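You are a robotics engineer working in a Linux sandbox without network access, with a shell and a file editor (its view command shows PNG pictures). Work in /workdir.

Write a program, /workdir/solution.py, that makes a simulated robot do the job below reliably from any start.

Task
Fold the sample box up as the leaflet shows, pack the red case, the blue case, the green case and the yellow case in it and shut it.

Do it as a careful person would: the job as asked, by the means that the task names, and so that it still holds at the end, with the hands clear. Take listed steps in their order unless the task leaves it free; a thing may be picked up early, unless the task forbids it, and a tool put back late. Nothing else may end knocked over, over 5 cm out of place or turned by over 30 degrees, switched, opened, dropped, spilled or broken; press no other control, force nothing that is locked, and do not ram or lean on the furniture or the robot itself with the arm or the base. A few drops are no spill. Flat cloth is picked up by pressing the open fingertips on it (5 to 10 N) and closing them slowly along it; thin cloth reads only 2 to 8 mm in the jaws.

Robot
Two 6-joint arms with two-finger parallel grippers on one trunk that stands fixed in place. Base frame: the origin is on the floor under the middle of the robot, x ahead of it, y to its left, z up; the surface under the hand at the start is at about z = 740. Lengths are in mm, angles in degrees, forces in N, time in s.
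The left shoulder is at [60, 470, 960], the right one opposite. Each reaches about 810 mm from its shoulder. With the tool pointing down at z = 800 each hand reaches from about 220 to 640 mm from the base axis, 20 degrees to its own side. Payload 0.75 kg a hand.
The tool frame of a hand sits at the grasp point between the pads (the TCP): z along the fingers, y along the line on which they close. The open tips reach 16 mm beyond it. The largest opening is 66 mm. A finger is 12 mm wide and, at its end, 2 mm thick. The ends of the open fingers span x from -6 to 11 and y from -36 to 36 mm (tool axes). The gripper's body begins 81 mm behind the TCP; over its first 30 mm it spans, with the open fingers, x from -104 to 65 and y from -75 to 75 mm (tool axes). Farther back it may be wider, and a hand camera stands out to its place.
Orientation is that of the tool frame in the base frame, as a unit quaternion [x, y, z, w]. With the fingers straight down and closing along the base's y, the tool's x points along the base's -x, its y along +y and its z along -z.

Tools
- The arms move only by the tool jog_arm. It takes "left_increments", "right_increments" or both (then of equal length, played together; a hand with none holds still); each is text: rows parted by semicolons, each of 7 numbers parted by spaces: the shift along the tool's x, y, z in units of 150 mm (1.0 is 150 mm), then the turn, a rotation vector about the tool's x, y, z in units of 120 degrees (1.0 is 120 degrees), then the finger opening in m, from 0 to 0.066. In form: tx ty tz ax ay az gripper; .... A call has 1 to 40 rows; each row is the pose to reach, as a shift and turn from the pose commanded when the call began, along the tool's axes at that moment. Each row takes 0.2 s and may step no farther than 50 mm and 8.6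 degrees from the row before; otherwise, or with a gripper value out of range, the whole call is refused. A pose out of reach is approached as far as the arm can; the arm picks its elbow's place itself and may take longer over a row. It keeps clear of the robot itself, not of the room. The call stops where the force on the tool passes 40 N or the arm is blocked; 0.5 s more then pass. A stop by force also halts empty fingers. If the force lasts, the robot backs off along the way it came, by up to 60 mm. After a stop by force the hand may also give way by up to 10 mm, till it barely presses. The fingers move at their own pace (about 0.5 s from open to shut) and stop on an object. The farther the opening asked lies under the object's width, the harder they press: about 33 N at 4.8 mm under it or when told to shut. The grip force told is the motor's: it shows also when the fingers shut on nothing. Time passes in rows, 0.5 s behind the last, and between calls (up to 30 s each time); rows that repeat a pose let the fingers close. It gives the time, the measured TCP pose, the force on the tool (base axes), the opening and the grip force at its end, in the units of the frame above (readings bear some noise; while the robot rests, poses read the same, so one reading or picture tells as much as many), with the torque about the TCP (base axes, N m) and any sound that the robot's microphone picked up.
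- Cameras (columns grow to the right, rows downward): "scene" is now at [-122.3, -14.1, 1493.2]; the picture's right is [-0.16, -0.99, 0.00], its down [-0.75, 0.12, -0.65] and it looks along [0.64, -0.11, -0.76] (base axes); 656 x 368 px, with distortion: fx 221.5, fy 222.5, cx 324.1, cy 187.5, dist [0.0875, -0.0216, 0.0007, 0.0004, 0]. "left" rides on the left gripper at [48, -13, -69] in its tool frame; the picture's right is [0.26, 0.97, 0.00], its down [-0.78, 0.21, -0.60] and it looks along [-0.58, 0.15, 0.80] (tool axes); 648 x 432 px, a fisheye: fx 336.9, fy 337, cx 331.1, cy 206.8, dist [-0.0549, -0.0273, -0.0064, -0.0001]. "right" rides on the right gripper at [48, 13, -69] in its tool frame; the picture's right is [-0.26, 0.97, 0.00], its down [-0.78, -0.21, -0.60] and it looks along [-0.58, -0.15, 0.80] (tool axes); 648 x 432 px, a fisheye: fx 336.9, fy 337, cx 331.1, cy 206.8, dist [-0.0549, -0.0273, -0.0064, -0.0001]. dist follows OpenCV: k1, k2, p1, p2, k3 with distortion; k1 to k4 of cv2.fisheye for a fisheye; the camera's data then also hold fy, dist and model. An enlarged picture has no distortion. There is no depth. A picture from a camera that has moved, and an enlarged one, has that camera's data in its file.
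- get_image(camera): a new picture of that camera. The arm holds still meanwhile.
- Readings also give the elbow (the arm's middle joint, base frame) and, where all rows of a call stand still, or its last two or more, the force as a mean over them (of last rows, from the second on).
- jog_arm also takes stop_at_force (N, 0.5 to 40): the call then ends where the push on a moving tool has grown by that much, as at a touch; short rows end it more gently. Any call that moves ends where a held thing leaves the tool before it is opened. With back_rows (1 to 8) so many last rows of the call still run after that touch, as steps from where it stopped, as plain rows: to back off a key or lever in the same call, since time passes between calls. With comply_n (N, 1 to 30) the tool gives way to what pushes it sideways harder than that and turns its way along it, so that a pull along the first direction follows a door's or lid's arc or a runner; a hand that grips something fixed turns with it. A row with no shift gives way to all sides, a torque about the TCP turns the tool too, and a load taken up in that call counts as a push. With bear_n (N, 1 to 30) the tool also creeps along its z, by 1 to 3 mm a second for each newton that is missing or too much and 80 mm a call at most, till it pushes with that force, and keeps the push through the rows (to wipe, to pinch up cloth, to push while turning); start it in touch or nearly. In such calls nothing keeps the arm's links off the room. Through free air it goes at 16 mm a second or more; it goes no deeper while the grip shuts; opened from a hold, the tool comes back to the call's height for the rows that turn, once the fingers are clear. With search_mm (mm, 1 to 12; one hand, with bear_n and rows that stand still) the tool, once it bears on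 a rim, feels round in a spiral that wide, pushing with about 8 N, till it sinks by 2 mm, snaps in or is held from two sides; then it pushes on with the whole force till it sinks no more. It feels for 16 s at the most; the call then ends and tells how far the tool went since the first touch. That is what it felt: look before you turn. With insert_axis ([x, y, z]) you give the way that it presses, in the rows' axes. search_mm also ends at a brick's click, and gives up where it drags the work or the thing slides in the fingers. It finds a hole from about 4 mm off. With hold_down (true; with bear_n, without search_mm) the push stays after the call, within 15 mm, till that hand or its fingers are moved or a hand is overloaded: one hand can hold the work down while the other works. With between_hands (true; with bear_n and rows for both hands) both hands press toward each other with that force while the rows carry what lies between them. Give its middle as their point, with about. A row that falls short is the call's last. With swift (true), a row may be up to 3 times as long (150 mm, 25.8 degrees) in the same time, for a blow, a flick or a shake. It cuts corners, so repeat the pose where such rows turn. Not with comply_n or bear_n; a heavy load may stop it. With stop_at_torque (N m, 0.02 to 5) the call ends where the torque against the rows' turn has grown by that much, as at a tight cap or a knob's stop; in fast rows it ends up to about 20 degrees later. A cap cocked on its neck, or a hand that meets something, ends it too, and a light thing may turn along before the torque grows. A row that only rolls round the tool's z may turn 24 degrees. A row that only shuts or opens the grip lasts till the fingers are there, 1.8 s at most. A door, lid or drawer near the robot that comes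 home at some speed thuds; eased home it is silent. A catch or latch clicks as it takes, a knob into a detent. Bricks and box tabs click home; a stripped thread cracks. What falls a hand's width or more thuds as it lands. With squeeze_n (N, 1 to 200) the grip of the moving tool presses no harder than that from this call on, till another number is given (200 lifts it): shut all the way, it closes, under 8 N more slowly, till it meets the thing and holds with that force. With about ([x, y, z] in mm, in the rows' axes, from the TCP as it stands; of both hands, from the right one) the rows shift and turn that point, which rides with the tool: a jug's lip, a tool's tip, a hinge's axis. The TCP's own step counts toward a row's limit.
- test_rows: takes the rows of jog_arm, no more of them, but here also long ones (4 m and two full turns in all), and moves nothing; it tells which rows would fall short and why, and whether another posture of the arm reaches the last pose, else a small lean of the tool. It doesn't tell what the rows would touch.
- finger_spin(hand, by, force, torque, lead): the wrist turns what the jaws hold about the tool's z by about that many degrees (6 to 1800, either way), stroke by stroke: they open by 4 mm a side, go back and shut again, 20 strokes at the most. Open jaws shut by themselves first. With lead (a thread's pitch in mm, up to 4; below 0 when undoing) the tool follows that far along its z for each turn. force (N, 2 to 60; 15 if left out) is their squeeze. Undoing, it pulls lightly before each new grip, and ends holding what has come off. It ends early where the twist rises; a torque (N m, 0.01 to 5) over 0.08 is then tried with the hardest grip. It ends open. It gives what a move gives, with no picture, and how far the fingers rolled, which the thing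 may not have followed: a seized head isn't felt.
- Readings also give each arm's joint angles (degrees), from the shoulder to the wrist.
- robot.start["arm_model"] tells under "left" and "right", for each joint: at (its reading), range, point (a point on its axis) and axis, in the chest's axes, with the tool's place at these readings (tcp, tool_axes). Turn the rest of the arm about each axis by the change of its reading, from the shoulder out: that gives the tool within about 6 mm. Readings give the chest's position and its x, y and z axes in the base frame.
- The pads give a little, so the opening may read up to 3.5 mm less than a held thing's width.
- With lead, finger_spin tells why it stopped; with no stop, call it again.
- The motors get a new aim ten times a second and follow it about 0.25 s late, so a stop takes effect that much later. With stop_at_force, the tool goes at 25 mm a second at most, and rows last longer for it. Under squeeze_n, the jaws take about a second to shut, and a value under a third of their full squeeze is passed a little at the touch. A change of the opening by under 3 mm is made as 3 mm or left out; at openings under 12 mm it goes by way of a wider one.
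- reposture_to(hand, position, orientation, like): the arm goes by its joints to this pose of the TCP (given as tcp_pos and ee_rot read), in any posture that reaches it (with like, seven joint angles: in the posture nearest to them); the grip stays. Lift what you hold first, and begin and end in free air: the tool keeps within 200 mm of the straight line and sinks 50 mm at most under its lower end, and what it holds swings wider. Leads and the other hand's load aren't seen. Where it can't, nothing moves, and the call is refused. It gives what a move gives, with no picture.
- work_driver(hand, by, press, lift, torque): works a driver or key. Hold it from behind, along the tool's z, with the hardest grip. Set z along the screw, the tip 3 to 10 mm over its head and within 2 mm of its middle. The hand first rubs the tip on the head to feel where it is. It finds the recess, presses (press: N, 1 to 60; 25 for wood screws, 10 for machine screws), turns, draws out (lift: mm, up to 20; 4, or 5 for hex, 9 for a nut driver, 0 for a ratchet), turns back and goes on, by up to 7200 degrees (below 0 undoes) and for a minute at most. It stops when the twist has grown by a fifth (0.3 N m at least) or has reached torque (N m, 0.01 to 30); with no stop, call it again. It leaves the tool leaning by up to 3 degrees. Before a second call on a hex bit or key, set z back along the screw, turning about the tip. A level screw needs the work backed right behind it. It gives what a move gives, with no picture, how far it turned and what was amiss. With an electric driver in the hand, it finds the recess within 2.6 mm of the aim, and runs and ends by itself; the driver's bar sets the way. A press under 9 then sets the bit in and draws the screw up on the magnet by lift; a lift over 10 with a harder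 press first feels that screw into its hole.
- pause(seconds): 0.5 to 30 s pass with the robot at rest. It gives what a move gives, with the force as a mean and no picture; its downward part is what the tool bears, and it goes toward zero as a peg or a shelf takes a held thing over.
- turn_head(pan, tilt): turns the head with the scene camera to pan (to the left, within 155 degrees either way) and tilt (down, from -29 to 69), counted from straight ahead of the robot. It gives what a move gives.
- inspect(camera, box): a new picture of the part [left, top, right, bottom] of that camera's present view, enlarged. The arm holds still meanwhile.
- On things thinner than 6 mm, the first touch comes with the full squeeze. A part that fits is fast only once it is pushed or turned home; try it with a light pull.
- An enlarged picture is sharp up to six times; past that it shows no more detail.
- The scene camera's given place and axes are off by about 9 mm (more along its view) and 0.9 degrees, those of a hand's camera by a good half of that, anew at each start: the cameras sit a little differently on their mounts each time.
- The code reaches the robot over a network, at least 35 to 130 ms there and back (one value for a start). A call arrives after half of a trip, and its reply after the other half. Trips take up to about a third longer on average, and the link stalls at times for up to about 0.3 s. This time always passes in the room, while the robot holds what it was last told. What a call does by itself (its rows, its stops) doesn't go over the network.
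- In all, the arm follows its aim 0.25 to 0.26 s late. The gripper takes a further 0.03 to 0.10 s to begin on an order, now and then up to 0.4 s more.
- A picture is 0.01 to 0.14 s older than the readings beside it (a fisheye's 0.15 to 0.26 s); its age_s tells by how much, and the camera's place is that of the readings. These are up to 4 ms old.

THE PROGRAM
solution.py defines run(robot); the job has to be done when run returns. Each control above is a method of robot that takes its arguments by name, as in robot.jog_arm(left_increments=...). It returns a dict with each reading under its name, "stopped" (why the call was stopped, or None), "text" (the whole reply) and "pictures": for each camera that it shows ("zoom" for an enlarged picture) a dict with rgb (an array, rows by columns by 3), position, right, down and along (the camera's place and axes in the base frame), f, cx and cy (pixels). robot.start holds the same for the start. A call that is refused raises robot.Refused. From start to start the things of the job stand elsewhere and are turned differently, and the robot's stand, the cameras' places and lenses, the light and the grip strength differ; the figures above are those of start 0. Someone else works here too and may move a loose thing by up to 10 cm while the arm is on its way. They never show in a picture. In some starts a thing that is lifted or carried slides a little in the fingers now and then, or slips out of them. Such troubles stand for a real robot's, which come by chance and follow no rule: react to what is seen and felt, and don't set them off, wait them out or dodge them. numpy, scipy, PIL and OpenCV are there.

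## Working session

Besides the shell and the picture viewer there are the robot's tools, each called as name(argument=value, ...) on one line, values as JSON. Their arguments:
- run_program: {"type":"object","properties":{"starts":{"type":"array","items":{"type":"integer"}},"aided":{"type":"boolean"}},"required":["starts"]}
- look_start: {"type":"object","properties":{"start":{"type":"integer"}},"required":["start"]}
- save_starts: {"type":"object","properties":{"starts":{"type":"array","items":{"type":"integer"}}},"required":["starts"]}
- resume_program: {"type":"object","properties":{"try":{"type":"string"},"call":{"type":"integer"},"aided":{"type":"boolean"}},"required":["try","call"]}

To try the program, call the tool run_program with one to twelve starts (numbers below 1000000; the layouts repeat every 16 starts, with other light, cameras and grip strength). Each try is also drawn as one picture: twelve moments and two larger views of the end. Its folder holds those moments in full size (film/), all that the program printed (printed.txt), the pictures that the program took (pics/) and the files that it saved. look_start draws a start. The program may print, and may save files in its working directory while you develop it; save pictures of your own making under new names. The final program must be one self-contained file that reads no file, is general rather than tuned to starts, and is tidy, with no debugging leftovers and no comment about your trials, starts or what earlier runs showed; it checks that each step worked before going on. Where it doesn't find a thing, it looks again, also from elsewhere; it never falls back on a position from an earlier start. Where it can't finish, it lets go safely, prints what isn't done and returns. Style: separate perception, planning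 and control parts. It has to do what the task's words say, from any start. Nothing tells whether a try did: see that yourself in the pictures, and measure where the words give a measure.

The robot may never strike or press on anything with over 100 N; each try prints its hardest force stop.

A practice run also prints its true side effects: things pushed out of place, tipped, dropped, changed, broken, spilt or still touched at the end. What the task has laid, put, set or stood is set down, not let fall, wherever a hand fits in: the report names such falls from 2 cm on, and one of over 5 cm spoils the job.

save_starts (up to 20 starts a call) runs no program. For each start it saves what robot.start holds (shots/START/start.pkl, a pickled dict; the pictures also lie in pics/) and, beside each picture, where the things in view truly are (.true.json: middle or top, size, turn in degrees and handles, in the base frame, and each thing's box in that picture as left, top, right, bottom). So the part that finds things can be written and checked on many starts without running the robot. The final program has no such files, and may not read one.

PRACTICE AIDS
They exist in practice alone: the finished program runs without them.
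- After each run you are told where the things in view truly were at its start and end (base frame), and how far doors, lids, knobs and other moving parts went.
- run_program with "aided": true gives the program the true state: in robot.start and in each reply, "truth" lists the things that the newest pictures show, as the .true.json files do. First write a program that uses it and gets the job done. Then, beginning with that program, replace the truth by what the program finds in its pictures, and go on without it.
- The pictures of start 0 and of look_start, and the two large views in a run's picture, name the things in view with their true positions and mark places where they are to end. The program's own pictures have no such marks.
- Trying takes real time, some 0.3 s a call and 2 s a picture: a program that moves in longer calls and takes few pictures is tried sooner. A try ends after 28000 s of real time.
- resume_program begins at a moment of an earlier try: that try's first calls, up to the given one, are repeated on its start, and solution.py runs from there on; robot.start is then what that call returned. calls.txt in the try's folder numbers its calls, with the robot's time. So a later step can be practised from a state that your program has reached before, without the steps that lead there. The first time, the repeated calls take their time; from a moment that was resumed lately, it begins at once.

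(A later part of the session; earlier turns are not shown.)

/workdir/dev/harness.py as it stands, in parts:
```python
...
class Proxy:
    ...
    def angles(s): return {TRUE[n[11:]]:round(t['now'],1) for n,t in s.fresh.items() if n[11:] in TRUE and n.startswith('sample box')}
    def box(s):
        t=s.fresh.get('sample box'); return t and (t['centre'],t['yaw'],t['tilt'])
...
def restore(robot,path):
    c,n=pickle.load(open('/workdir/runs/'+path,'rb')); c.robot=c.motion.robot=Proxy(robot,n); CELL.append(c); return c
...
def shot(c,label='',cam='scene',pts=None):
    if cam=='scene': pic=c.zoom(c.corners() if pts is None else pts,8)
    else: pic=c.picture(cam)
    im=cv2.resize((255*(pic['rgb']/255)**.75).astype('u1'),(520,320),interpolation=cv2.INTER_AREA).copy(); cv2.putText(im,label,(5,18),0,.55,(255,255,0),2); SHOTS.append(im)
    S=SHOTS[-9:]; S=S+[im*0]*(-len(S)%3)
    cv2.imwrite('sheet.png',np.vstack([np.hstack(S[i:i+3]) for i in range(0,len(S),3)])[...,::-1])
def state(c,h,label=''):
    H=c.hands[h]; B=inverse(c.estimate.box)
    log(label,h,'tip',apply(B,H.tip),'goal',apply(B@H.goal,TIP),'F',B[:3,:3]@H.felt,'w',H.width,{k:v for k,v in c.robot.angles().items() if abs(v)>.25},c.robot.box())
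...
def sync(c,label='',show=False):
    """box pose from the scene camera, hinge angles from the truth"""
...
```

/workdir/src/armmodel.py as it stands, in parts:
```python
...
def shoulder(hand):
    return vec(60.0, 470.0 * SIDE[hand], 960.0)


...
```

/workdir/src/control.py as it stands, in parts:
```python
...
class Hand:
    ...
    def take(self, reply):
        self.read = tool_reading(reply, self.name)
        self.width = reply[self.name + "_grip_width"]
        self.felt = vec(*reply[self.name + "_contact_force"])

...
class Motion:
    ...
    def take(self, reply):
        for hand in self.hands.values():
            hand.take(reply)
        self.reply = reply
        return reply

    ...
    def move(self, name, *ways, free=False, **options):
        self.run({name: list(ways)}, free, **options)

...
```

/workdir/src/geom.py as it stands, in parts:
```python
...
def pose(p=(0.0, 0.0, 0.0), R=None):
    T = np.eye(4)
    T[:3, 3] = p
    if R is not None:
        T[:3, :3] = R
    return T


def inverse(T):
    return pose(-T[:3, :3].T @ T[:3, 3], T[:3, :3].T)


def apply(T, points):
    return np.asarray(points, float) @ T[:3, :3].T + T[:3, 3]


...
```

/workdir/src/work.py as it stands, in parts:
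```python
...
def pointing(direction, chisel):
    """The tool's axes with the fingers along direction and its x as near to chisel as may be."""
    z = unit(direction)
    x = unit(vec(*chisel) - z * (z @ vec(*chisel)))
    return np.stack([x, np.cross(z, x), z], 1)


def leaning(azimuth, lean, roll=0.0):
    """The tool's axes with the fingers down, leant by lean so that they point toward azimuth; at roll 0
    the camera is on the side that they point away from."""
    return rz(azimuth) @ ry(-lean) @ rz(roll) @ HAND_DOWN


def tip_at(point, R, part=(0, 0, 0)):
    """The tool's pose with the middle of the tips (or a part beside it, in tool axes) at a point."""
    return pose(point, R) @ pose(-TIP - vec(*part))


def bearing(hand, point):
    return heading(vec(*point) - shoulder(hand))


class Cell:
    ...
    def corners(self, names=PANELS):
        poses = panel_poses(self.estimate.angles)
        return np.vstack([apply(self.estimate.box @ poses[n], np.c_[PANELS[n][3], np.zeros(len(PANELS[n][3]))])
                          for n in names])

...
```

resume_program(try="021_start10", call=95, aided=true)

```text
start 10: the program ran to its end; ended at 294 s after 29 calls; force stops 0; side effects: flat box is still touched; picture: runs/022_start10/film.png
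truly, at the start (base frame, mm): sample box middle [357.0, -25.0, 741.0], turned -8.0 degrees; red case middle [339.0, -344.0, 749.0], turned -161.0 degrees; sample box inside top [357.0, -24.0, 743.0], turned -8.0 degrees; blue case middle [377.0, -268.0, 749.0], turned 156.0 degrees; green case middle [276.0, 315.0, 749.0], turned 180.0 degrees; yellow case middle [474.0, 343.0, 749.0], turned -114.0 degrees; sample box inner wall middle [337.0, -174.0, 741.0], turned to 0.0 degrees (shut 90.0, open 0.0); sample box wall top middle [340.0, -149.0, 741.0], turned to -0.0 degrees (shut 90.0, open 0.0); sample box front wall middle [343.0, -124.0, 741.0], turned to -0.0 degrees (shut 90.0, open 0.0); sample box right front ear middle [456.0, -141.0, 741.0], turned to -0.0 degrees (shut 90.0, open 0.0); sample box lid middle [383.0, 166.0, 741.0], turned to 0.0 degrees (shut 90.0, open 0.0); sample box left front ear middle [230.0, -111.0, 741.0], turned to -0.0 degrees (shut 90.0, open 0.0); sample box right side middle [470.0, -41.0, 741.0], turned to 0.0 degrees (shut 90.0, open 0.0); sample box lid flap middle [395.0, 255.0, 741.0], turned to 0.0 degrees (shut 90.0, open 0.0); sample box left lid wing middle [280.0, 183.0, 741.0], turned to 0.0 degrees (shut 90.0, open 0.0); sample box back wall middle [370.0, 73.0, 741.0], turned to -0.0 degrees (shut 90.0, open 0.0)
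truly, at the end (base frame, mm): sample box middle [324.0, -57.0, 741.0], turned -16.0 degrees; red case middle [339.0, -344.0, 749.0], turned -161.0 degrees; sample box inside top [325.0, -55.0, 743.0], turned -16.0 degrees; blue case middle [375.0, -270.0, 749.0], turned 161.0 degrees; green case middle [276.0, 315.0, 749.0], turned 180.0 degrees; yellow case middle [474.0, 343.0, 749.0], turned -114.0 degrees; sample box back wall middle [351.0, 39.0, 741.0], turned to 0.2 degrees (shut 90.0, open 0.0); sample box right side middle [417.0, -82.0, 764.0], turned to 77.9 degrees (shut 90.0, open 0.0); sample box right back ear middle [444.0, 12.0, 763.0], turned to -1.2 degrees (shut 90.0, open 0.0); sample box right front ear middle [390.0, -181.0, 763.0], turned to -1.3 degrees (shut 90.0, open 0.0); sample box left back ear middle [241.0, 69.0, 742.0], turned to 0.2 degrees (shut 90.0, open 0.0); sample box left side middle [214.0, -26.0, 742.0], turned to 0.2 degrees (shut 90.0, open 0.0); sample box lid middle [376.0, 130.0, 742.0], turned to -0.2 degrees (shut 90.0, open 0.0); sample box front wall middle [298.0, -152.0, 742.0], turned to 0.0 degrees (shut 90.0, open 0.0); sample box wall top middle [291.0, -177.0, 742.0], turned to -0.0 degrees (shut 90.0, open 0.0); sample box right lid wing middle [477.0, 104.0, 742.0], turned to 0.0 degrees (shut 90.0, open 0.0)
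truly, parts that move: sample box inner wall turns from 90 (shut) to 0 (open) degrees: 0 at the start, 0 to 0 on the way, -0 at the end; sample box wall top turns from 90 (shut) to 0 (open) degrees: -0 at the start, -0 to -0 on the way, -0 at the end; sample box front wall turns from 90 (shut) to 0 (open) degrees: -0 at the start, -0 to -0 on the way, 0 at the end; sample box right front ear turns from 90 (shut) to 0 (open) degrees: -0 at the start, -9.7 to -0 on the way, -1.3 at the end; sample box lid turns from 90 (shut) to 0 (open) degrees: 0 at the start, -0.2 to 0 on the way, -0.2 at the end; sample box left front ear turns from 90 (shut) to 0 (open) degrees: -0 at the start, -0 to -0 on the way, -0 at the end; sample box right side turns from 90 (shut) to 0 (open) degrees: 0 at the start, 0 to 139.6 on the way, 77.9 at the end; sample box lid flap turns from 90 (shut) to 0 (open) degrees: 0 at the start, 0 to 0 on the way, 0 at the end
```

```bash
cd /workdir; cat $(ls -d runs/*/ | tail -1)out.txt
```

```text
sync  201 209 [330.8 -54.8 -14.8] ([326.0, -56.0, 741.0], -15.0, 0) {'side+': 18}
hold left tip [ 5.2 42.6  5.3] goal [ 5.  45.   2.8] F [ 1.5 -1.3 21.3] w 25.2 {'side+': 17.9} ([326.0, -56.0, 741.0], -15.0, 0)
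down [143.5 -40.3   4.3] [-0.1  0.2  0.8] 17.9 [326.0, -56.0] 66.0
133 [131.4 -36.9   7.3] [ 3.8  3.2 -1.4] 19.7 [326.0, -56.0] 66.0
128 [129.8 -36.9  11.1] [ 5.6  2.7 -0.8] 24.8 [326.0, -56.0] 66.0
122 [126.9 -37.   16.7] [ 6.9  4.3 -1.6] 32.9 [326.0, -56.0] 66.0
116 [122.7 -37.3  21.6] [ 7.2  3.2 -1.6] 40.8 [326.0, -57.0] 66.0
108 [115.7 -38.2  28.4] [ 6.5  4.9 -0.1] 52.9 [325.0, -57.0] 66.0
top 90 [103.8 -41.2  36. ] [ 5.3  1.2 -1.9] 70.6 [325.0, -57.0] 66.0
   set [120.5 -42.3  17. ] [-0.6 -1.8  1.2] 41.2 [325.0, -57.0] 66.0
top 90 [100.  -42.2  32.6] [ 4.8  2.9 -3.2] 74.3 [325.0, -57.0] 66.0
   set [120.  -41.7  15.7] [-1.4 -1.7  0.6] 41.4 [325.0, -57.0] 66.0
top 90 [ 99.3 -40.8  33.1] [ 4.8  3.5 -3. ] 75.3 [325.0, -57.0] 66.0
dwell [ 99.3 -40.8  33.1] [ 4.8  3.5 -3. ] 78.7 [325.0, -57.0] 66.0
   set [116.7 -41.6  15.4] [-0.8 -1.9  1.5] 45.8 [325.0, -57.0] 66.0
top 120 [ 86.8 -41.1  36.9] [ 5.5  2.4 -0.8] 94.3 [325.0, -57.0] 66.0
   set [115.9 -40.9  15.4] [-0.5 -1.9  1.3] 49.5 [325.0, -57.0] 66.0
top 150 [ 73.7 -39.3  25.1] [ 3.2 -1.3  5.2] 125.8 [325.0, -57.0] 66.0
   set [116.6 -41.   14.7] [-0.5 -2.2  0.6] 64.1 [325.0, -57.0] 66.0
top 170 [ 72.8 -36.2  19.4] [ 3.4 -1.5 10.7] 135.8 [325.0, -57.0] 66.0
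   set [116.7 -41.   15.1] [-1.2 -1.7  0.2] 72.3 [325.0, -57.0] 66.0
top 185 [ 73.8 -33.5  16.4] [ 4.7 -3.8 18.2] 139.4 [325.0, -57.0] 66.0
   set [116.2 -40.4  15.7] [-2.3 -1.9  0.1] 77.9 [324.0, -57.0] 66.0
CHECKPOINT end call 124
```

```bash
cd /workdir; cat > solution.py <<'EOF'
import sys; sys.path.insert(0,'/workdir/dev')
from harness import *
@guarded
def run(robot):
    c=restore(robot,'022_start10/cp_end.pkl'); m=c.motion
    B=sync(c); RB=B[:3,:3]
    P=lambda *a: apply(B,a)
    v=-25; pts=c.corners(['side+','floor','front ear+'])
    shot(c,'above',pts=pts)
    def st(l): 
        H=c.hands['right']; print(l,m.reply['time_s'],apply(inverse(B)@H.tool,TIP+part),RB.T@H.felt,c.robot.angles().get('side+'),c.robot.box()[0][:2],H.width)
    Rt=lambda tau: RB@ry(tau)@rx(15)@pointing((0,0,-1),(0,-1,0))
    R=Rt(8); s=np.sign((RB.T@R)[0,1]); part=vec(0,s*33,0)
    T=lambda u,z,tau=8: tip_at(P(u,v,z+2.2*sin(tau)+1.3),Rt(tau),part)
    A=lambda a,r=43.5,dz=0,tau=8: T(91.5+r*cos(a),r*sin(a)+dz,tau)
    m.move('right',Way(A(50,34),pace=10)); st('start')
    for top,dwell in ((140,0),(140,10),(140,30),(140,0),(165,0),(165,10),(165,30),(190,0),(190,10),(190,30)):
        m.move('right',*[Way(A(a,32),pace=6) for a in np.linspace(60,top,6)]); st('top %d'%top)
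        if dwell: m.take(c.robot.pause(seconds=dwell)); st('dwell')
        m.move('right',*[Way(A(a,32),pace=8) for a in np.linspace(top,50,6)]); st('   set')
    for k in range(3): m.take(c.robot.pause(seconds=30)); st('later')
    shot(c,'off',pts=pts)
    m.move('right',Way(T(135,30)),Way(T(125,90)),free=True)
EOF
```

```text
(no output)
```

resume_program(try="022_start10", call=124, aided=true)

```text
start 10: the program ran to its end; ended at 572 s after 34 calls; force stops 0; side effects: flat box is still touched; picture: runs/023_start10/film.png
truly, at the start (base frame, mm): sample box middle [357.0, -25.0, 741.0], turned -8.0 degrees; red case middle [339.0, -344.0, 749.0], turned -161.0 degrees; sample box inside top [357.0, -24.0, 743.0], turned -8.0 degrees; blue case middle [377.0, -268.0, 749.0], turned 156.0 degrees; green case middle [276.0, 315.0, 749.0], turned 180.0 degrees; yellow case middle [474.0, 343.0, 749.0], turned -114.0 degrees; sample box inner wall middle [337.0, -174.0, 741.0], turned to 0.0 degrees (shut 90.0, open 0.0); sample box wall top middle [340.0, -149.0, 741.0], turned to -0.0 degrees (shut 90.0, open 0.0); sample box front wall middle [343.0, -124.0, 741.0], turned to -0.0 degrees (shut 90.0, open 0.0); sample box right front ear middle [456.0, -141.0, 741.0], turned to -0.0 degrees (shut 90.0, open 0.0); sample box lid middle [383.0, 166.0, 741.0], turned to 0.0 degrees (shut 90.0, open 0.0); sample box left front ear middle [230.0, -111.0, 741.0], turned to -0.0 degrees (shut 90.0, open 0.0); sample box right side middle [470.0, -41.0, 741.0], turned to 0.0 degrees (shut 90.0, open 0.0); sample box lid flap middle [395.0, 255.0, 741.0], turned to 0.0 degrees (shut 90.0, open 0.0); sample box left lid wing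 middle [280.0, 183.0, 741.0], turned to 0.0 degrees (shut 90.0, open 0.0); sample box back wall middle [370.0, 73.0, 741.0], turned to -0.0 degrees (shut 90.0, open 0.0)
truly, at the end (base frame, mm): sample box middle [323.0, -57.0, 741.0], turned -16.0 degrees; red case middle [339.0, -344.0, 749.0], turned -161.0 degrees; sample box inside top [324.0, -55.0, 743.0], turned -16.0 degrees; blue case middle [375.0, -270.0, 749.0], turned 161.0 degrees; green case middle [276.0, 315.0, 749.0], turned 180.0 degrees; yellow case middle [474.0, 343.0, 749.0], turned -114.0 degrees; sample box back wall middle [351.0, 38.0, 742.0], turned to 0.3 degrees (shut 90.0, open 0.0); sample box right side middle [414.0, -83.0, 764.0], turned to 82.4 degrees (shut 90.0, open 0.0); sample box right back ear middle [442.0, 12.0, 764.0], turned to -1.0 degrees (shut 90.0, open 0.0); sample box right front ear middle [387.0, -181.0, 764.0], turned to -1.1 degrees (shut 90.0, open 0.0); sample box left back ear middle [241.0, 69.0, 742.0], turned to 0.3 degrees (shut 90.0, open 0.0); sample box left side middle [214.0, -26.0, 742.0], turned to 0.2 degrees (shut 90.0, open 0.0); sample box lid middle [377.0, 129.0, 742.0], turned to -0.3 degrees (shut 90.0, open 0.0); sample box front wall middle [296.0, -152.0, 742.0], turned to 0.0 degrees (shut 90.0, open 0.0); sample box wall top middle [289.0, -177.0, 742.0], turned to -0.0 degrees (shut 90.0, open 0.0); sample box right lid wing middle [477.0, 103.0, 742.0], turned to 0.0 degrees (shut 90.0, open 0.0)
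truly, parts that move: sample box inner wall turns from 90 (shut) to 0 (open) degrees: 0 at the start, 0 to 0 on the way, -0 at the end; sample box wall top turns from 90 (shut) to 0 (open) degrees: -0 at the start, -0 to -0 on the way, -0 at the end; sample box front wall turns from 90 (shut) to 0 (open) degrees: -0 at the start, -0 to 0.1 on the way, 0 at the end; sample box right front ear turns from 90 (shut) to 0 (open) degrees: -0 at the start, -10.2 to -0 on the way, -1.1 at the end; sample box lid turns from 90 (shut) to 0 (open) degrees: 0 at the start, -0.3 to 0 on the way, -0.3 at the end; sample box left front ear turns from 90 (shut) to 0 (open) degrees: -0 at the start, -0 to -0 on the way, -0 at the end; sample box right side turns from 90 (shut) to 0 (open) degrees: 0 at the start, 0 to 139.6 on the way, 82.4 at the end; sample box lid flap turns from 90 (shut) to 0 (open) degrees: 0 at the start, 0 to 0 on the way, 0 at the end
```

```bash
cd /workdir; cat $(ls -d runs/*/ | tail -1)out.txt
```

```text
sync  164 192 [329.8 -55.6 -15.3] ([324.0, -57.0, 741.0], -16.0, 0) {'side+': 78, 'front ear+': -1, 'back ear+': -1}
start 295.8 [112.9 -23.3  28.3] [0.  1.  0.3] 77.9 [324.0, -57.0] 66.0
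top 140 298.8 [ 74.6 -23.3  26.8] [ 2.6 -0.1  3.6] 123.2 [324.0, -57.0] 66.0
   set 301.6 [111.5 -26.   24.9] [-2.  -2.9  0.8] 77.9 [324.0, -57.0] 66.0
top 140 304.4 [ 74.3 -23.2  26.1] [2.4 0.  3.3] 124.9 [324.0, -57.0] 66.0
dwell 314.9 [ 72.4 -23.6  24.8] [2.3 0.6 2.7] 129.4 [324.0, -57.0] 66.0
   set 317.7 [110.9 -24.7  24.8] [-1.1 -2.4  0.3] 77.9 [324.0, -57.0] 66.0
top 140 320.5 [ 74.6 -22.7  26.6] [ 1.6 -0.6  3.5] 123.4 [324.0, -57.0] 66.0
dwell 351.1 [ 70.7 -23.   23.9] [2.7 0.4 3.7] 132.6 [324.0, -57.0] 66.0
   set 353.9 [111.  -25.8  25.3] [-2.  -1.9  1. ] 77.9 [324.0, -57.0] 66.0
top 140 356.7 [ 74.8 -23.6  26.5] [1.9 0.4 3.7] 123.0 [324.0, -57.0] 66.0
   set 359.5 [111.3 -26.   24.7] [-1.6 -2.3  1.2] 77.9 [324.0, -57.0] 66.0
top 165 362.2 [ 72.4 -21.2  20.2] [ 3.7 -1.4  9.4] 135.9 [324.0, -57.0] 66.0
   set 365.0 [111.1 -25.9  25.4] [-1.9 -2.   0.9] 78.3 [324.0, -57.0] 66.0
top 165 367.8 [ 72.9 -21.9  20. ] [ 2.8 -1.3  9.1] 135.6 [324.0, -57.0] 66.0
dwell 378.4 [ 72.1 -22.1  19.3] [ 3.1 -1.1  9.6] 137.7 [324.0, -57.0] 66.0
   set 381.2 [111.2 -25.5  24.9] [-1.3 -1.6  0.5] 80.7 [324.0, -57.0] 66.0
top 165 384.0 [ 73. -22.  20.] [ 3.2 -0.8  8.7] 135.4 [324.0, -57.0] 66.0
dwell 414.5 [ 72.  -21.9  18.8] [ 3.8 -1.5 10.6] 138.0 [324.0, -57.0] 66.0
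   set 417.4 [111.3 -25.6  24.7] [-1.6 -1.9  1. ] 81.2 [324.0, -57.0] 66.0
top 190 421.2 [ 76.8 -18.6  14.5] [ 3.8 -4.4 18.6] 138.1 [324.0, -57.0] 66.0
   set 424.0 [111.4 -26.2  24.8] [-2.  -2.4  1.1] 81.3 [324.0, -57.0] 66.0
top 190 427.8 [ 76.3 -18.3  14.7] [ 3.8 -5.  18.5] 138.5 [324.0, -57.0] 66.0
dwell 438.4 [ 76.9 -18.1  13.9] [ 2.9 -3.1 17.5] 139.3 [324.0, -57.0] 66.0
   set 441.2 [111.4 -26.5  25.1] [-1.4 -1.3  1.9] 82.5 [323.0, -57.0] 66.0
top 190 444.9 [ 76.6 -18.3  14.4] [ 3.9 -4.2 17.3] 137.9 [323.0, -57.0] 66.0
dwell 475.5 [ 76.9 -18.   13.7] [ 4.5 -2.8 16.9] 138.8 [323.0, -57.0] 66.0
   set 478.3 [111.6 -26.3  25.1] [-0.9 -3.1  0.3] 82.5 [323.0, -57.0] 66.0
later 508.9 [114.3 -25.3  24.6] [ 0.2 -0.   0.6] 82.5 [323.0, -57.0] 66.0
later 539.5 [114.8 -25.7  23.7] [-0.3  0.3 -0.4] 82.4 [323.0, -57.0] 66.0
later 570.1 [115.  -26.   23.3] [-0.8  0.2  0.7] 82.4 [323.0, -57.0] 66.0
CHECKPOINT end call 158
```

```bash
cd /workdir; cat > solution.py <<'EOF'
import sys; sys.path.insert(0,'/workdir/dev')
from harness import *
@guarded
def run(robot):
    c=restore(robot,'014_start10/cp_hold.pkl'); m=c.motion; B=c.estimate.box; RB=B[:3,:3]
    P=lambda *a: apply(B,a)
    m.move('left',Way(m.hands['left'].goal,force=(0,0,-38),rest=1)); state(c,'left','hold')
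    H=c.hands['right']
    for name,p in (('card',P(10,-100,CARD)),('table',vec(250,-260,740))):
        b=bearing('right',p); R=leaning(b,0,90); t=vec(-sin(b),cos(b),0); S=shoulder('right')
        W=lambda d,z=0: pose(S)@pose(R=rz(d))@pose(-S)@tip_at(p+z*UP,R)
        m.move('right',Way(W(0,40),0,pace=40),Way(W(0,8)))
        for f in (None,6,12):
            z=8 if f is None else 0; F=(0,0,-(f or 0))
            m.move('right',Way(W(0,z),force=F,pace=4,rest=1))
            for d in (3,-3,3,-3,0):
                m.move('right',Way(W(d,z),force=F,pace=5))
                if d: print(name,f,d,'Ft',H.felt@t,'Fz',H.felt[2],'Fr',H.felt@vec(cos(b),sin(b),0),'z',H.tip[2]-p[2],'lag',(apply(H.goal,TIP)-H.tip)@t,c.robot.box()[0][:2])
        m.move('right',Way(W(0,60)))
EOF
```

```text
(no output)
```

resume_program(try="014_start10", call=39, aided=true)

```text
start 10: the program ran to its end; ended at 137 s after 41 calls; force stops 0; side effects: flat box is still touched; picture: runs/024_start10/film.png
truly, at the start (base frame, mm): sample box middle [357.0, -25.0, 741.0], turned -8.0 degrees; red case middle [339.0, -344.0, 749.0], turned -161.0 degrees; sample box inside top [357.0, -24.0, 743.0], turned -8.0 degrees; blue case middle [377.0, -268.0, 749.0], turned 156.0 degrees; green case middle [276.0, 315.0, 749.0], turned 180.0 degrees; yellow case middle [474.0, 343.0, 749.0], turned -114.0 degrees; sample box inner wall middle [337.0, -174.0, 741.0], turned to 0.0 degrees (shut 90.0, open 0.0); sample box wall top middle [340.0, -149.0, 741.0], turned to -0.0 degrees (shut 90.0, open 0.0); sample box front wall middle [343.0, -124.0, 741.0], turned to -0.0 degrees (shut 90.0, open 0.0); sample box right front ear middle [456.0, -141.0, 741.0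], turned to -0.0 degrees (shut 90.0, open 0.0); sample box lid middle [383.0, 166.0, 741.0], turned to 0.0 degrees (shut 90.0, open 0.0); sample box left front ear middle [230.0, -111.0, 741.0], turned to -0.0 degrees (shut 90.0, open 0.0); sample box right side middle [470.0, -41.0, 741.0], turned to 0.0 degrees (shut 90.0, open 0.0); sample box lid flap middle [395.0, 255.0, 741.0], turned to 0.0 degrees (shut 90.0, open 0.0); sample box left lid wing middle [280.0, 183.0, 741.0], turned to 0.0 degrees (shut 90.0, open 0.0); sample box back wall middle [370.0, 73.0, 741.0], turned to -0.0 degrees (shut 90.0, open 0.0)
truly, at the end (base frame, mm): sample box middle [335.0, -54.0, 741.0], turned -10.0 degrees; red case middle [339.0, -344.0, 749.0], turned -161.0 degrees; sample box inside top [335.0, -52.0, 743.0], turned -10.0 degrees; blue case middle [377.0, -268.0, 749.0], turned 156.0 degrees; green case middle [276.0, 315.0, 749.0], turned 180.0 degrees; yellow case middle [474.0, 343.0, 749.0], turned -114.0 degrees; sample box back wall middle [353.0, 44.0, 741.0], turned to 0.2 degrees (shut 90.0, open 0.0); sample box right side middle [447.0, -75.0, 742.0], turned to 0.1 degrees (shut 90.0, open 0.0); sample box inner wall middle [308.0, -202.0, 742.0], turned to -0.0 degrees (shut 90.0, open 0.0); sample box right back ear middle [465.0, 22.0, 742.0], turned to 0.1 degrees (shut 90.0, open 0.0); sample box front wall middle [317.0, -152.0, 742.0], turned to -0.0 degrees (shut 90.0, open 0.0); sample box wall top middle [312.0, -177.0, 742.0], turned to 0.3 degrees (shut 90.0, open 0.0); sample box left side middle [223.0, -33.0, 742.0], turned to 0.1 degrees (shut 90.0, open 0.0); sample box left back ear middle [241.0, 64.0, 742.0], turned to 0.1 degrees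 (shut 90.0, open 0.0); sample box left front ear middle [204.0, -133.0, 742.0], turned to -0.0 degrees (shut 90.0, open 0.0); sample box right front ear middle [429.0, -175.0, 742.0], turned to 0.0 degrees (shut 90.0, open 0.0)
truly, parts that move: sample box inner wall turns from 90 (shut) to 0 (open) degrees: 0 at the start, 0 to 0 on the way, -0 at the end; sample box wall top turns from 90 (shut) to 0 (open) degrees: -0 at the start, -0 to 0.4 on the way, 0.3 at the end; sample box front wall turns from 90 (shut) to 0 (open) degrees: -0 at the start, -0.1 to -0 on the way, -0 at the end; sample box right front ear turns from 90 (shut) to 0 (open) degrees: -0 at the start, -0 to -0 on the way, 0 at the end; sample box lid turns from 90 (shut) to 0 (open) degrees: 0 at the start, 0 to 0 on the way, -0 at the end; sample box left front ear turns from 90 (shut) to 0 (open) degrees: -0 at the start, -0 to -0 on the way, -0 at the end; sample box right side turns from 90 (shut) to 0 (open) degrees: 0 at the start, 0 to 0.1 on the way, 0.1 at the end; sample box lid flap turns from 90 (shut) to 0 (open) degrees: 0 at the start, 0 to 0 on the way, -0 at the end
```

```bash
cd /workdir; cat $(ls -d runs/*/ | tail -1)out.txt
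```

```text
hold left tip [24.8 23.3  4.7] goal [25.  25.   2.8] F [ 6.2 -9.  25. ] w 39.6 {} ([335.0, -56.0, 741.0], -11.0, 0)
card None 3 Ft 0.26 Fz -1.5 Fr 3.07 z 9.31 lag 1.06 [335.0, -56.0]
card None -3 Ft 0.49 Fz 1.5 Fr -0.81 z 7.55 lag -0.88 [335.0, -56.0]
card None 3 Ft -1.15 Fz -1.1 Fr -0.73 z 9.71 lag 0.24 [335.0, -56.0]
card None -3 Ft 0.64 Fz 0.4 Fr -1.87 z 7.74 lag -0.85 [335.0, -55.0]
card 6 3 Ft 0.36 Fz -0.5 Fr 0.88 z -0.17 lag 0.5 [335.0, -55.0]
card 6 -3 Ft 5.45 Fz 12.6 Fr -2.7 z 0.07 lag -15.78 [335.0, -55.0]
card 6 3 Ft -0.31 Fz -1.8 Fr -0.52 z -0.17 lag 0.41 [335.0, -55.0]
card 6 -3 Ft 1.17 Fz 6.0 Fr -3.24 z 0.24 lag -3.39 [335.0, -55.0]
card 12 3 Ft -1.15 Fz 0.4 Fr 1.12 z -0.08 lag 1.72 [335.0, -55.0]
card 12 -3 Ft 8.91 Fz 10.5 Fr -2.51 z 0.16 lag -25.68 [336.0, -55.0]
card 12 3 Ft -6.91 Fz 11.6 Fr -1.45 z -0.05 lag 18.94 [336.0, -55.0]
card 12 -3 Ft 0.46 Fz 0.3 Fr -2.38 z 0.34 lag -0.13 [336.0, -55.0]
table None 3 Ft -0.55 Fz 0.7 Fr -1.8 z 8.0 lag 0.45 [335.0, -55.0]
table None -3 Ft 0.01 Fz 0.3 Fr -0.14 z 6.71 lag -0.05 [335.0, -55.0]
table None 3 Ft -1.13 Fz -1.3 Fr -0.06 z 9.52 lag -0.02 [335.0, -55.0]
table None -3 Ft -0.34 Fz -0.1 Fr 1.12 z 6.93 lag 0.27 [335.0, -55.0]
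table 6 3 Ft -10.67 Fz 14.4 Fr -4.64 z -0.12 lag 14.82 [335.0, -55.0]
table 6 -3 Ft 13.41 Fz 15.4 Fr -3.51 z 0.37 lag -8.55 [335.0, -55.0]
table 6 3 Ft -13.2 Fz 15.3 Fr -2.22 z 0.2 lag 22.97 [335.0, -55.0]
table 6 -3 Ft 7.59 Fz 5.2 Fr 1.09 z 0.29 lag -4.03 [335.0, -54.0]
table 12 3 Ft -14.76 Fz 15.9 Fr -0.67 z 0.29 lag 25.55 [335.0, -54.0]
table 12 -3 Ft 12.89 Fz 15.4 Fr -0.06 z 0.29 lag -4.16 [335.0, -54.0]
table 12 3 Ft -11.83 Fz 15.9 Fr 0.05 z 0.09 lag 26.06 [335.0, -54.0]
table 12 -3 Ft 11.71 Fz 15.0 Fr -0.48 z 0.08 lag -4.04 [335.0, -54.0]
CHECKPOINT end call 80
```

```bash
cd /workdir; ls; ls src dev runs; wc -l src/*.py dev/*.py; cat src/geom.py src/armmodel.py src/boxmodel.py
```

```text
dev
geo0.py
geo1.py
m1.png
m2.png
pics
rect.png
runs
shots
solution.py
src
start0
true_poses.npy
dev:
__pycache__
a1.pkl
a1.py
a2.py
a3.py
a4.py
a5.py
base.py
e1.py
e2.py
e3.py
e4.py
flat.py
harness.py
kin.py
t1.py
v1.py
v2.py
valid_004_start10_left.png
valid_004_start10_right.png
valid_004_start26_left.png
valid_004_start26_right.png

runs:
002_start7
003_start7
004_start10
004_start26
005_start7
006_start10
007_start10
007_start11
007_start4
008_start10
009_start10
010_start10
011_start10
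012_start10
013_start10
014_start10
015_start10
016_start10
017_start10
018_start10
019_start10
020_start10
021_start10
022_start10
023_start10
024_start10

src:
__pycache__
armmodel.py
boxmodel.py
control.py
geom.py
vision.py
work.py
   87 src/armmodel.py
   94 src/boxmodel.py
  153 src/control.py
  103 src/geom.py
  327 src/vision.py
   98 src/work.py
   24 dev/a1.py
   21 dev/a2.py
   11 dev/a3.py
   21 dev/a4.py
   56 dev/a5.py
   15 dev/base.py
   25 dev/e1.py
   21 dev/e2.py
   41 dev/e3.py
   35 dev/e4.py
   63 dev/flat.py
   62 dev/harness.py
   29 dev/kin.py
   14 dev/t1.py
   17 dev/v1.py
   23 dev/v2.py
 1340 total
import cv2
import numpy as np
from scipy.ndimage import map_coordinates
from scipy.spatial.transform import Rotation

# ======================================================================================
# Geometry (mm, degrees; a pose is a 4 x 4 matrix)
# ======================================================================================

TABLE_Z = 740.0
UP = np.array([0.0, 0.0, 1.0])


class Failed(Exception):
    """A step of the job could not be done."""


def vec(*values):
    return np.array(values, float)


def unit(v):
    v = np.asarray(v, float)
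    return v / (np.linalg.norm(v, axis=-1, keepdims=True) + 1e-12)


def sin(deg):
    return np.sin(np.radians(deg))


def cos(deg):
    return np.cos(np.radians(deg))


def heading(v):
    return float(np.degrees(np.arctan2(v[1], v[0])))


def wrap(deg, period=360.0):
    return (deg + period / 2) % period - period / 2


def pose(p=(0.0, 0.0, 0.0), R=None):
    T = np.eye(4)
    T[:3, 3] = p
    if R is not None:
        T[:3, :3] = R
    return T


def inverse(T):
    return pose(-T[:3, :3].T @ T[:3, 3], T[:3, :3].T)


def apply(T, points):
    return np.asarray(points, float) @ T[:3, :3].T + T[:3, 3]


def turn(rotation_vector):
    return cv2.Rodrigues(np.radians(np.asarray(rotation_vector, float)))[0]


def turn_of(R):
    return np.degrees(Rotation.from_matrix(R[:3, :3]).as_rotvec())


def rx(deg):
    c, s = cos(deg), sin(deg)
    return np.array([[1, 0, 0], [0, c, -s], [0, s, c]])


def ry(deg):
    c, s = cos(deg), sin(deg)
    return np.array([[c, 0, s], [0, 1, 0], [-s, 0, c]])


def rz(deg):
    c, s = cos(deg), sin(deg)
    return np.array([[c, -s, 0], [s, c, 0], [0, 0, 1]])


def nudge(x):
    """The pose of a shift x[:3] and a rotation vector x[3:]."""
    return pose(x[:3], turn(x[3:6]))


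def nudge_of(T):
    return np.r_[T[:3, 3], turn_of(T)]


def on_table(x, y, yaw):
    return pose((x, y, TABLE_Z), rz(yaw))


def blend(A, B, f):
    return pose(A[:3, 3] + f * (B[:3, 3] - A[:3, 3]),
                A[:3, :3] @ turn(f * turn_of(A[:3, :3].T @ B[:3, :3])))


def gap_between(A, B):
    """Distance and angle between two poses."""
    D = inverse(A) @ B
    return np.linalg.norm(D[:3, 3]), np.linalg.norm(turn_of(D))
from geom import *

# ======================================================================================
# Model of the arms
# ======================================================================================

SIDE = {"left": 1, "right": -1}
UPPER_ARM, FOREARM, WRIST_TO_TCP = np.hypot(60.0, 300.0), 300.0, 199.8
WRIST_TO_TOOL = np.array([[0.0, 0, 1], [0, 1, 0], [-1, 0, 0]])
JOINT_AXIS = (2, 1, 1, 0, 1, 0)
JOINT_LOW = vec(-170, -100, 12, -150, 8, -170)
JOINT_HIGH = vec(170, 67, 170, 150, 122, 170)
LINK_MASSES = ((1, (20, 0, 210), 0.79), (2, (110, 0, 0), 0.32), (3, (50, 0, 0), 0.41),
               (4, (45, 0, 0), 0.12), (5, (5, 0, 0), 0.62))
JOINT_GIVE = vec(0.5, 0.14, 0.17, 0.5, 0.7, 2.0)        # degrees per N m

# The fingertip is a chisel: its edge runs along the tool's x, its middle is at TIP.
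TIP = vec(3.55, 0.0, 16.0)
TIP_HALF_WIDTH = 5.15
WIDE_OPEN = 66.0


def shoulder(hand):
    return vec(60.0, 470.0 * SIDE[hand], 960.0)


def joint_frames(hand, q):
    frames = [pose(shoulder(hand), rz(q[0]))]
    for shift, R in (((0, 0, 0), ry(q[1])), ((60, 0, 300), ry(q[2] - 90)), ((200, 0, 0), rx(q[3])),
                     ((100, 0, 0), ry(q[4])), ((105, 0, 0), rx(q[5])),
                     ((WRIST_TO_TCP - 105, 0, 0), WRIST_TO_TOOL)):
        frames.append(frames[-1] @ pose(shift, R))
    return frames


def tool_at(hand, q):
    return joint_frames(hand, q)[-1]


def joints_for(hand, T):
    """Joint angles for a tool pose, elbow up and wrist bent down."""
    w = T[:3, 3] - WRIST_TO_TCP * T[:3, 2] - shoulder(hand)
    d = np.linalg.norm(w)
    a, b = UPPER_ARM, FOREARM
    at_shoulder = np.degrees(np.arccos(np.clip((a * a + d * d - b * b) / (2 * a * d), -1, 1)))
    at_wrist = np.degrees(np.arccos(np.clip((b * b + d * d - a * a) / (2 * b * d), -1, 1)))
    rise = np.degrees(np.arcsin(w[2] / d))
    q1, q2 = heading(w), 90 - rise - at_shoulder - heading((300, 60))
    q3 = at_wrist - rise + 90 - q2
    M = (rz(q1) @ ry(q2 + q3 - 90)).T @ T[:3, :3] @ WRIST_TO_TOOL.T
    return vec(q1, q2, q3, heading((-M[2, 0], M[1, 0])),
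               np.degrees(np.arccos(np.clip(M[0, 0], -1, 1))), heading((M[0, 2], M[0, 1])))


def joint_margin(hand, T):
    """Degrees left to the nearest joint limit; negative where the pose is out of reach."""
    q = joints_for(hand, T)
    return float(min((q - JOINT_LOW).min(), (JOINT_HIGH - q).min()))


def joint_torques(frames, point, force, upto=5):
    """Torques (N m) that a force at a point has about the joints up to the given one."""
    torques = np.zeros(6)
    for j in range(upto + 1):
        r, a = point - frames[j][:3, 3], frames[j][:3, JOINT_AXIS[j]]
        torques[j] = (a[0] * (r[1] * force[2] - r[2] * force[1]) + a[1] * (r[2] * force[0] - r[0] * force[2])
                      + a[2] * (r[0] * force[1] - r[1] * force[0])) / 1000
    return torques


def sag_and_friction(frames):
    """By how many degrees each joint hangs off its command, and the half width of its dead band."""
    g = sum(joint_torques(frames, apply(frames[k], at), (0, 0, -9.81 * m), k) for k, at, m in LINK_MASSES)
    sag = vec(0, 0.15, 0, 0, 0, 0) + vec(0, 0.135, 0.175, 0.5, 0.55, 0) * g
    band = vec(0.25, 0.15, 0.35, 0.18, 0.15, 0.3) + vec(0, 0.085, 0.025, 0, 0, 0) * np.abs(g)
    return sag, band


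def true_tool(hand, read, errors):
    """Where the tool is, from its reading and the arm's errors (6 joint offsets, a shift of the base)."""
    q = joints_for(hand, read)
    return pose(errors[6:9]) @ tool_at(hand, q + errors[:6]) @ inverse(tool_at(hand, q)) @ read


def joints_to_read(hand, T, errors):
    """The joint readings at which the tool truly is at T."""
    return joints_for(hand, pose(-errors[6:9]) @ T) - errors[:6]
from armmodel import *

# ======================================================================================
# Model of the box. Box frame: origin under the middle of the floor, u across the blank,
# v along it toward the lid, z up. "+" and "-" name the parts at positive and negative u.
# ======================================================================================

CARD = 2.8                      # thickness
SIDE_U, WALL_V, WALL_H = 91.5, 76.6, 45.1
EAR_V, WING_U = 73.3, 87.0
TOP_V, INNER_V, INNER_END_V = -121.6, -128.3, -170.4
LID_V, FLAP_V, FLAP_END_V = 121.6, 264.7, 300.7
SLOTS = [[(s * 33, -67.5), (s * 69, -67.5), (s * 69, -72), (s * 33, -72)] for s in (1, -1)]


def mirrored(half):
    return half + [(-u, v) for u, v in reversed(half)]


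def make_panels():
    """name: (parent, a point of the hinge, its axis, outline), all as in the flat blank."""
    panels = {
        "floor": (None, (0, 0), (1, 0), mirrored([(SIDE_U, -WALL_V), (SIDE_U, WALL_V)])),
        "front": ("floor", (0, -WALL_V), (-1, 0), mirrored([(93, TOP_V), (93, -80), (SIDE_U, -WALL_V)])),
        "top": ("front", (0, TOP_V), (-1, 0), mirrored([(88.5, INNER_V), (88.5, TOP_V)])),
        "inner": ("top", (0, INNER_V), (-1, 0), mirrored(
            [(33, INNER_END_V), (35, -173.4), (66, -173.4), (68, INNER_END_V), (86, INNER_END_V), (88.5, INNER_V)])),
        "back": ("floor", (0, WALL_V), (1, 0), mirrored([(92.5, WALL_V), (92.5, LID_V)])),
        "lid": ("back", (0, LID_V), (1, 0), mirrored([(88.5, LID_V), (88.5, FLAP_V)])),
        "flap": ("lid", (0, FLAP_V), (1, 0), mirrored([(83, FLAP_V), (71, FLAP_END_V)])),
    }
    for s, tag in ((1, "+"), (-1, "-")):
        def sided(points):
            return [(s * u, v) for u, v in points[::s]]
        panels["side" + tag] = ("floor", (s * SIDE_U, 0), (0, -s), sided(
            [(SIDE_U, -EAR_V), (136.6, -EAR_V), (136.6, EAR_V), (SIDE_U, EAR_V)]))
        panels["front ear" + tag] = ("side" + tag, (0, -EAR_V), (-1, 0), sided(
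            [(95.3, -EAR_V), (95.3, -131), (125, -131), (134.5, -112), (134.5, -EAR_V)]))
        panels["back ear" + tag] = ("side" + tag, (0, EAR_V), (1, 0), sided(
            [(134.5, EAR_V), (134.5, 106), (125, 125), (95.3, 125), (95.3, EAR_V)]))
        panels["wing" + tag] = ("lid", (s * WING_U, 0), (0, -s), sided(
            [(88.5, 128), (96, 129.5), (103, 134), (110, 142), (118, 154), (124.5, 167), (124.5, 242), (88.5, 256.5)]))
    return {name: (parent, vec(*at, CARD / 2), vec(*axis, 0), np.array(outline, float))
            for name, (parent, at, axis, outline) in panels.items()}


PANELS = make_panels()
HINGES = [name for name in PANELS if name != "floor"]


def panel_poses(angles):
    """For each panel, the pose that takes its points of the flat blank to their folded places."""
    poses = {"floor": np.eye(4)}
    for name in HINGES:
        parent, at, axis, _ = PANELS[name]
        R = turn(axis * angles.get(name, 0.0))
        poses[name] = poses[parent] @ pose(at - R @ at, R)
    return poses


def inside_polygon(outline, points):
    """Which of the points (.., 2) lie within the outline."""
    x, y = points[..., 0], points[..., 1]
    inside = np.zeros(x.shape, bool)
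    for (ax, ay), (bx, by) in zip(outline, np.roll(outline, -1, 0)):
        if ay != by:
            inside ^= ((ay > y) != (by > y)) & (x < ax + (y - ay) * (bx - ax) / (by - ay))
    return inside


def make_rim(step=4.0):
    """Points along the cut edges: their panel's number, place, outward normal, and their edge's number."""
    rim = []
    edge = 0
    for number, (name, (_, _, _, outline)) in enumerate(PANELS.items()):
        for loop in [outline] + ([np.array(s, float) for s in SLOTS] if name == "floor" else []):
            for a, b in zip(loop, np.roll(loop, -1, 0)):
                length = np.linalg.norm(b - a)
                if length < 6:
                    continue
                edge += 1
                t = (b - a) / length
                n = vec(t[1], -t[0])
                if inside_polygon(loop, (a + b) / 2 + 0.3 * n) == (loop is outline):
                    n = -n
                for d in np.linspace(2, length - 2, max(2, int(length / step))):
                    p = a + d * t
                    joined = loop is outline and any(inside_polygon(o[3], p + 1.8 * n) for o in PANELS.values())
                    rim.append((number, *p, *n, edge, joined))
    rim = np.array(rim)
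    return rim[:, 0].astype(int), rim[:, 1:3], rim[:, 3:5], rim[:, 5].astype(int), rim[:, 6] > 0


RIM_PANEL, RIM_AT, RIM_NORMAL, RIM_EDGE, RIM_IS_CREASE = make_rim()
```

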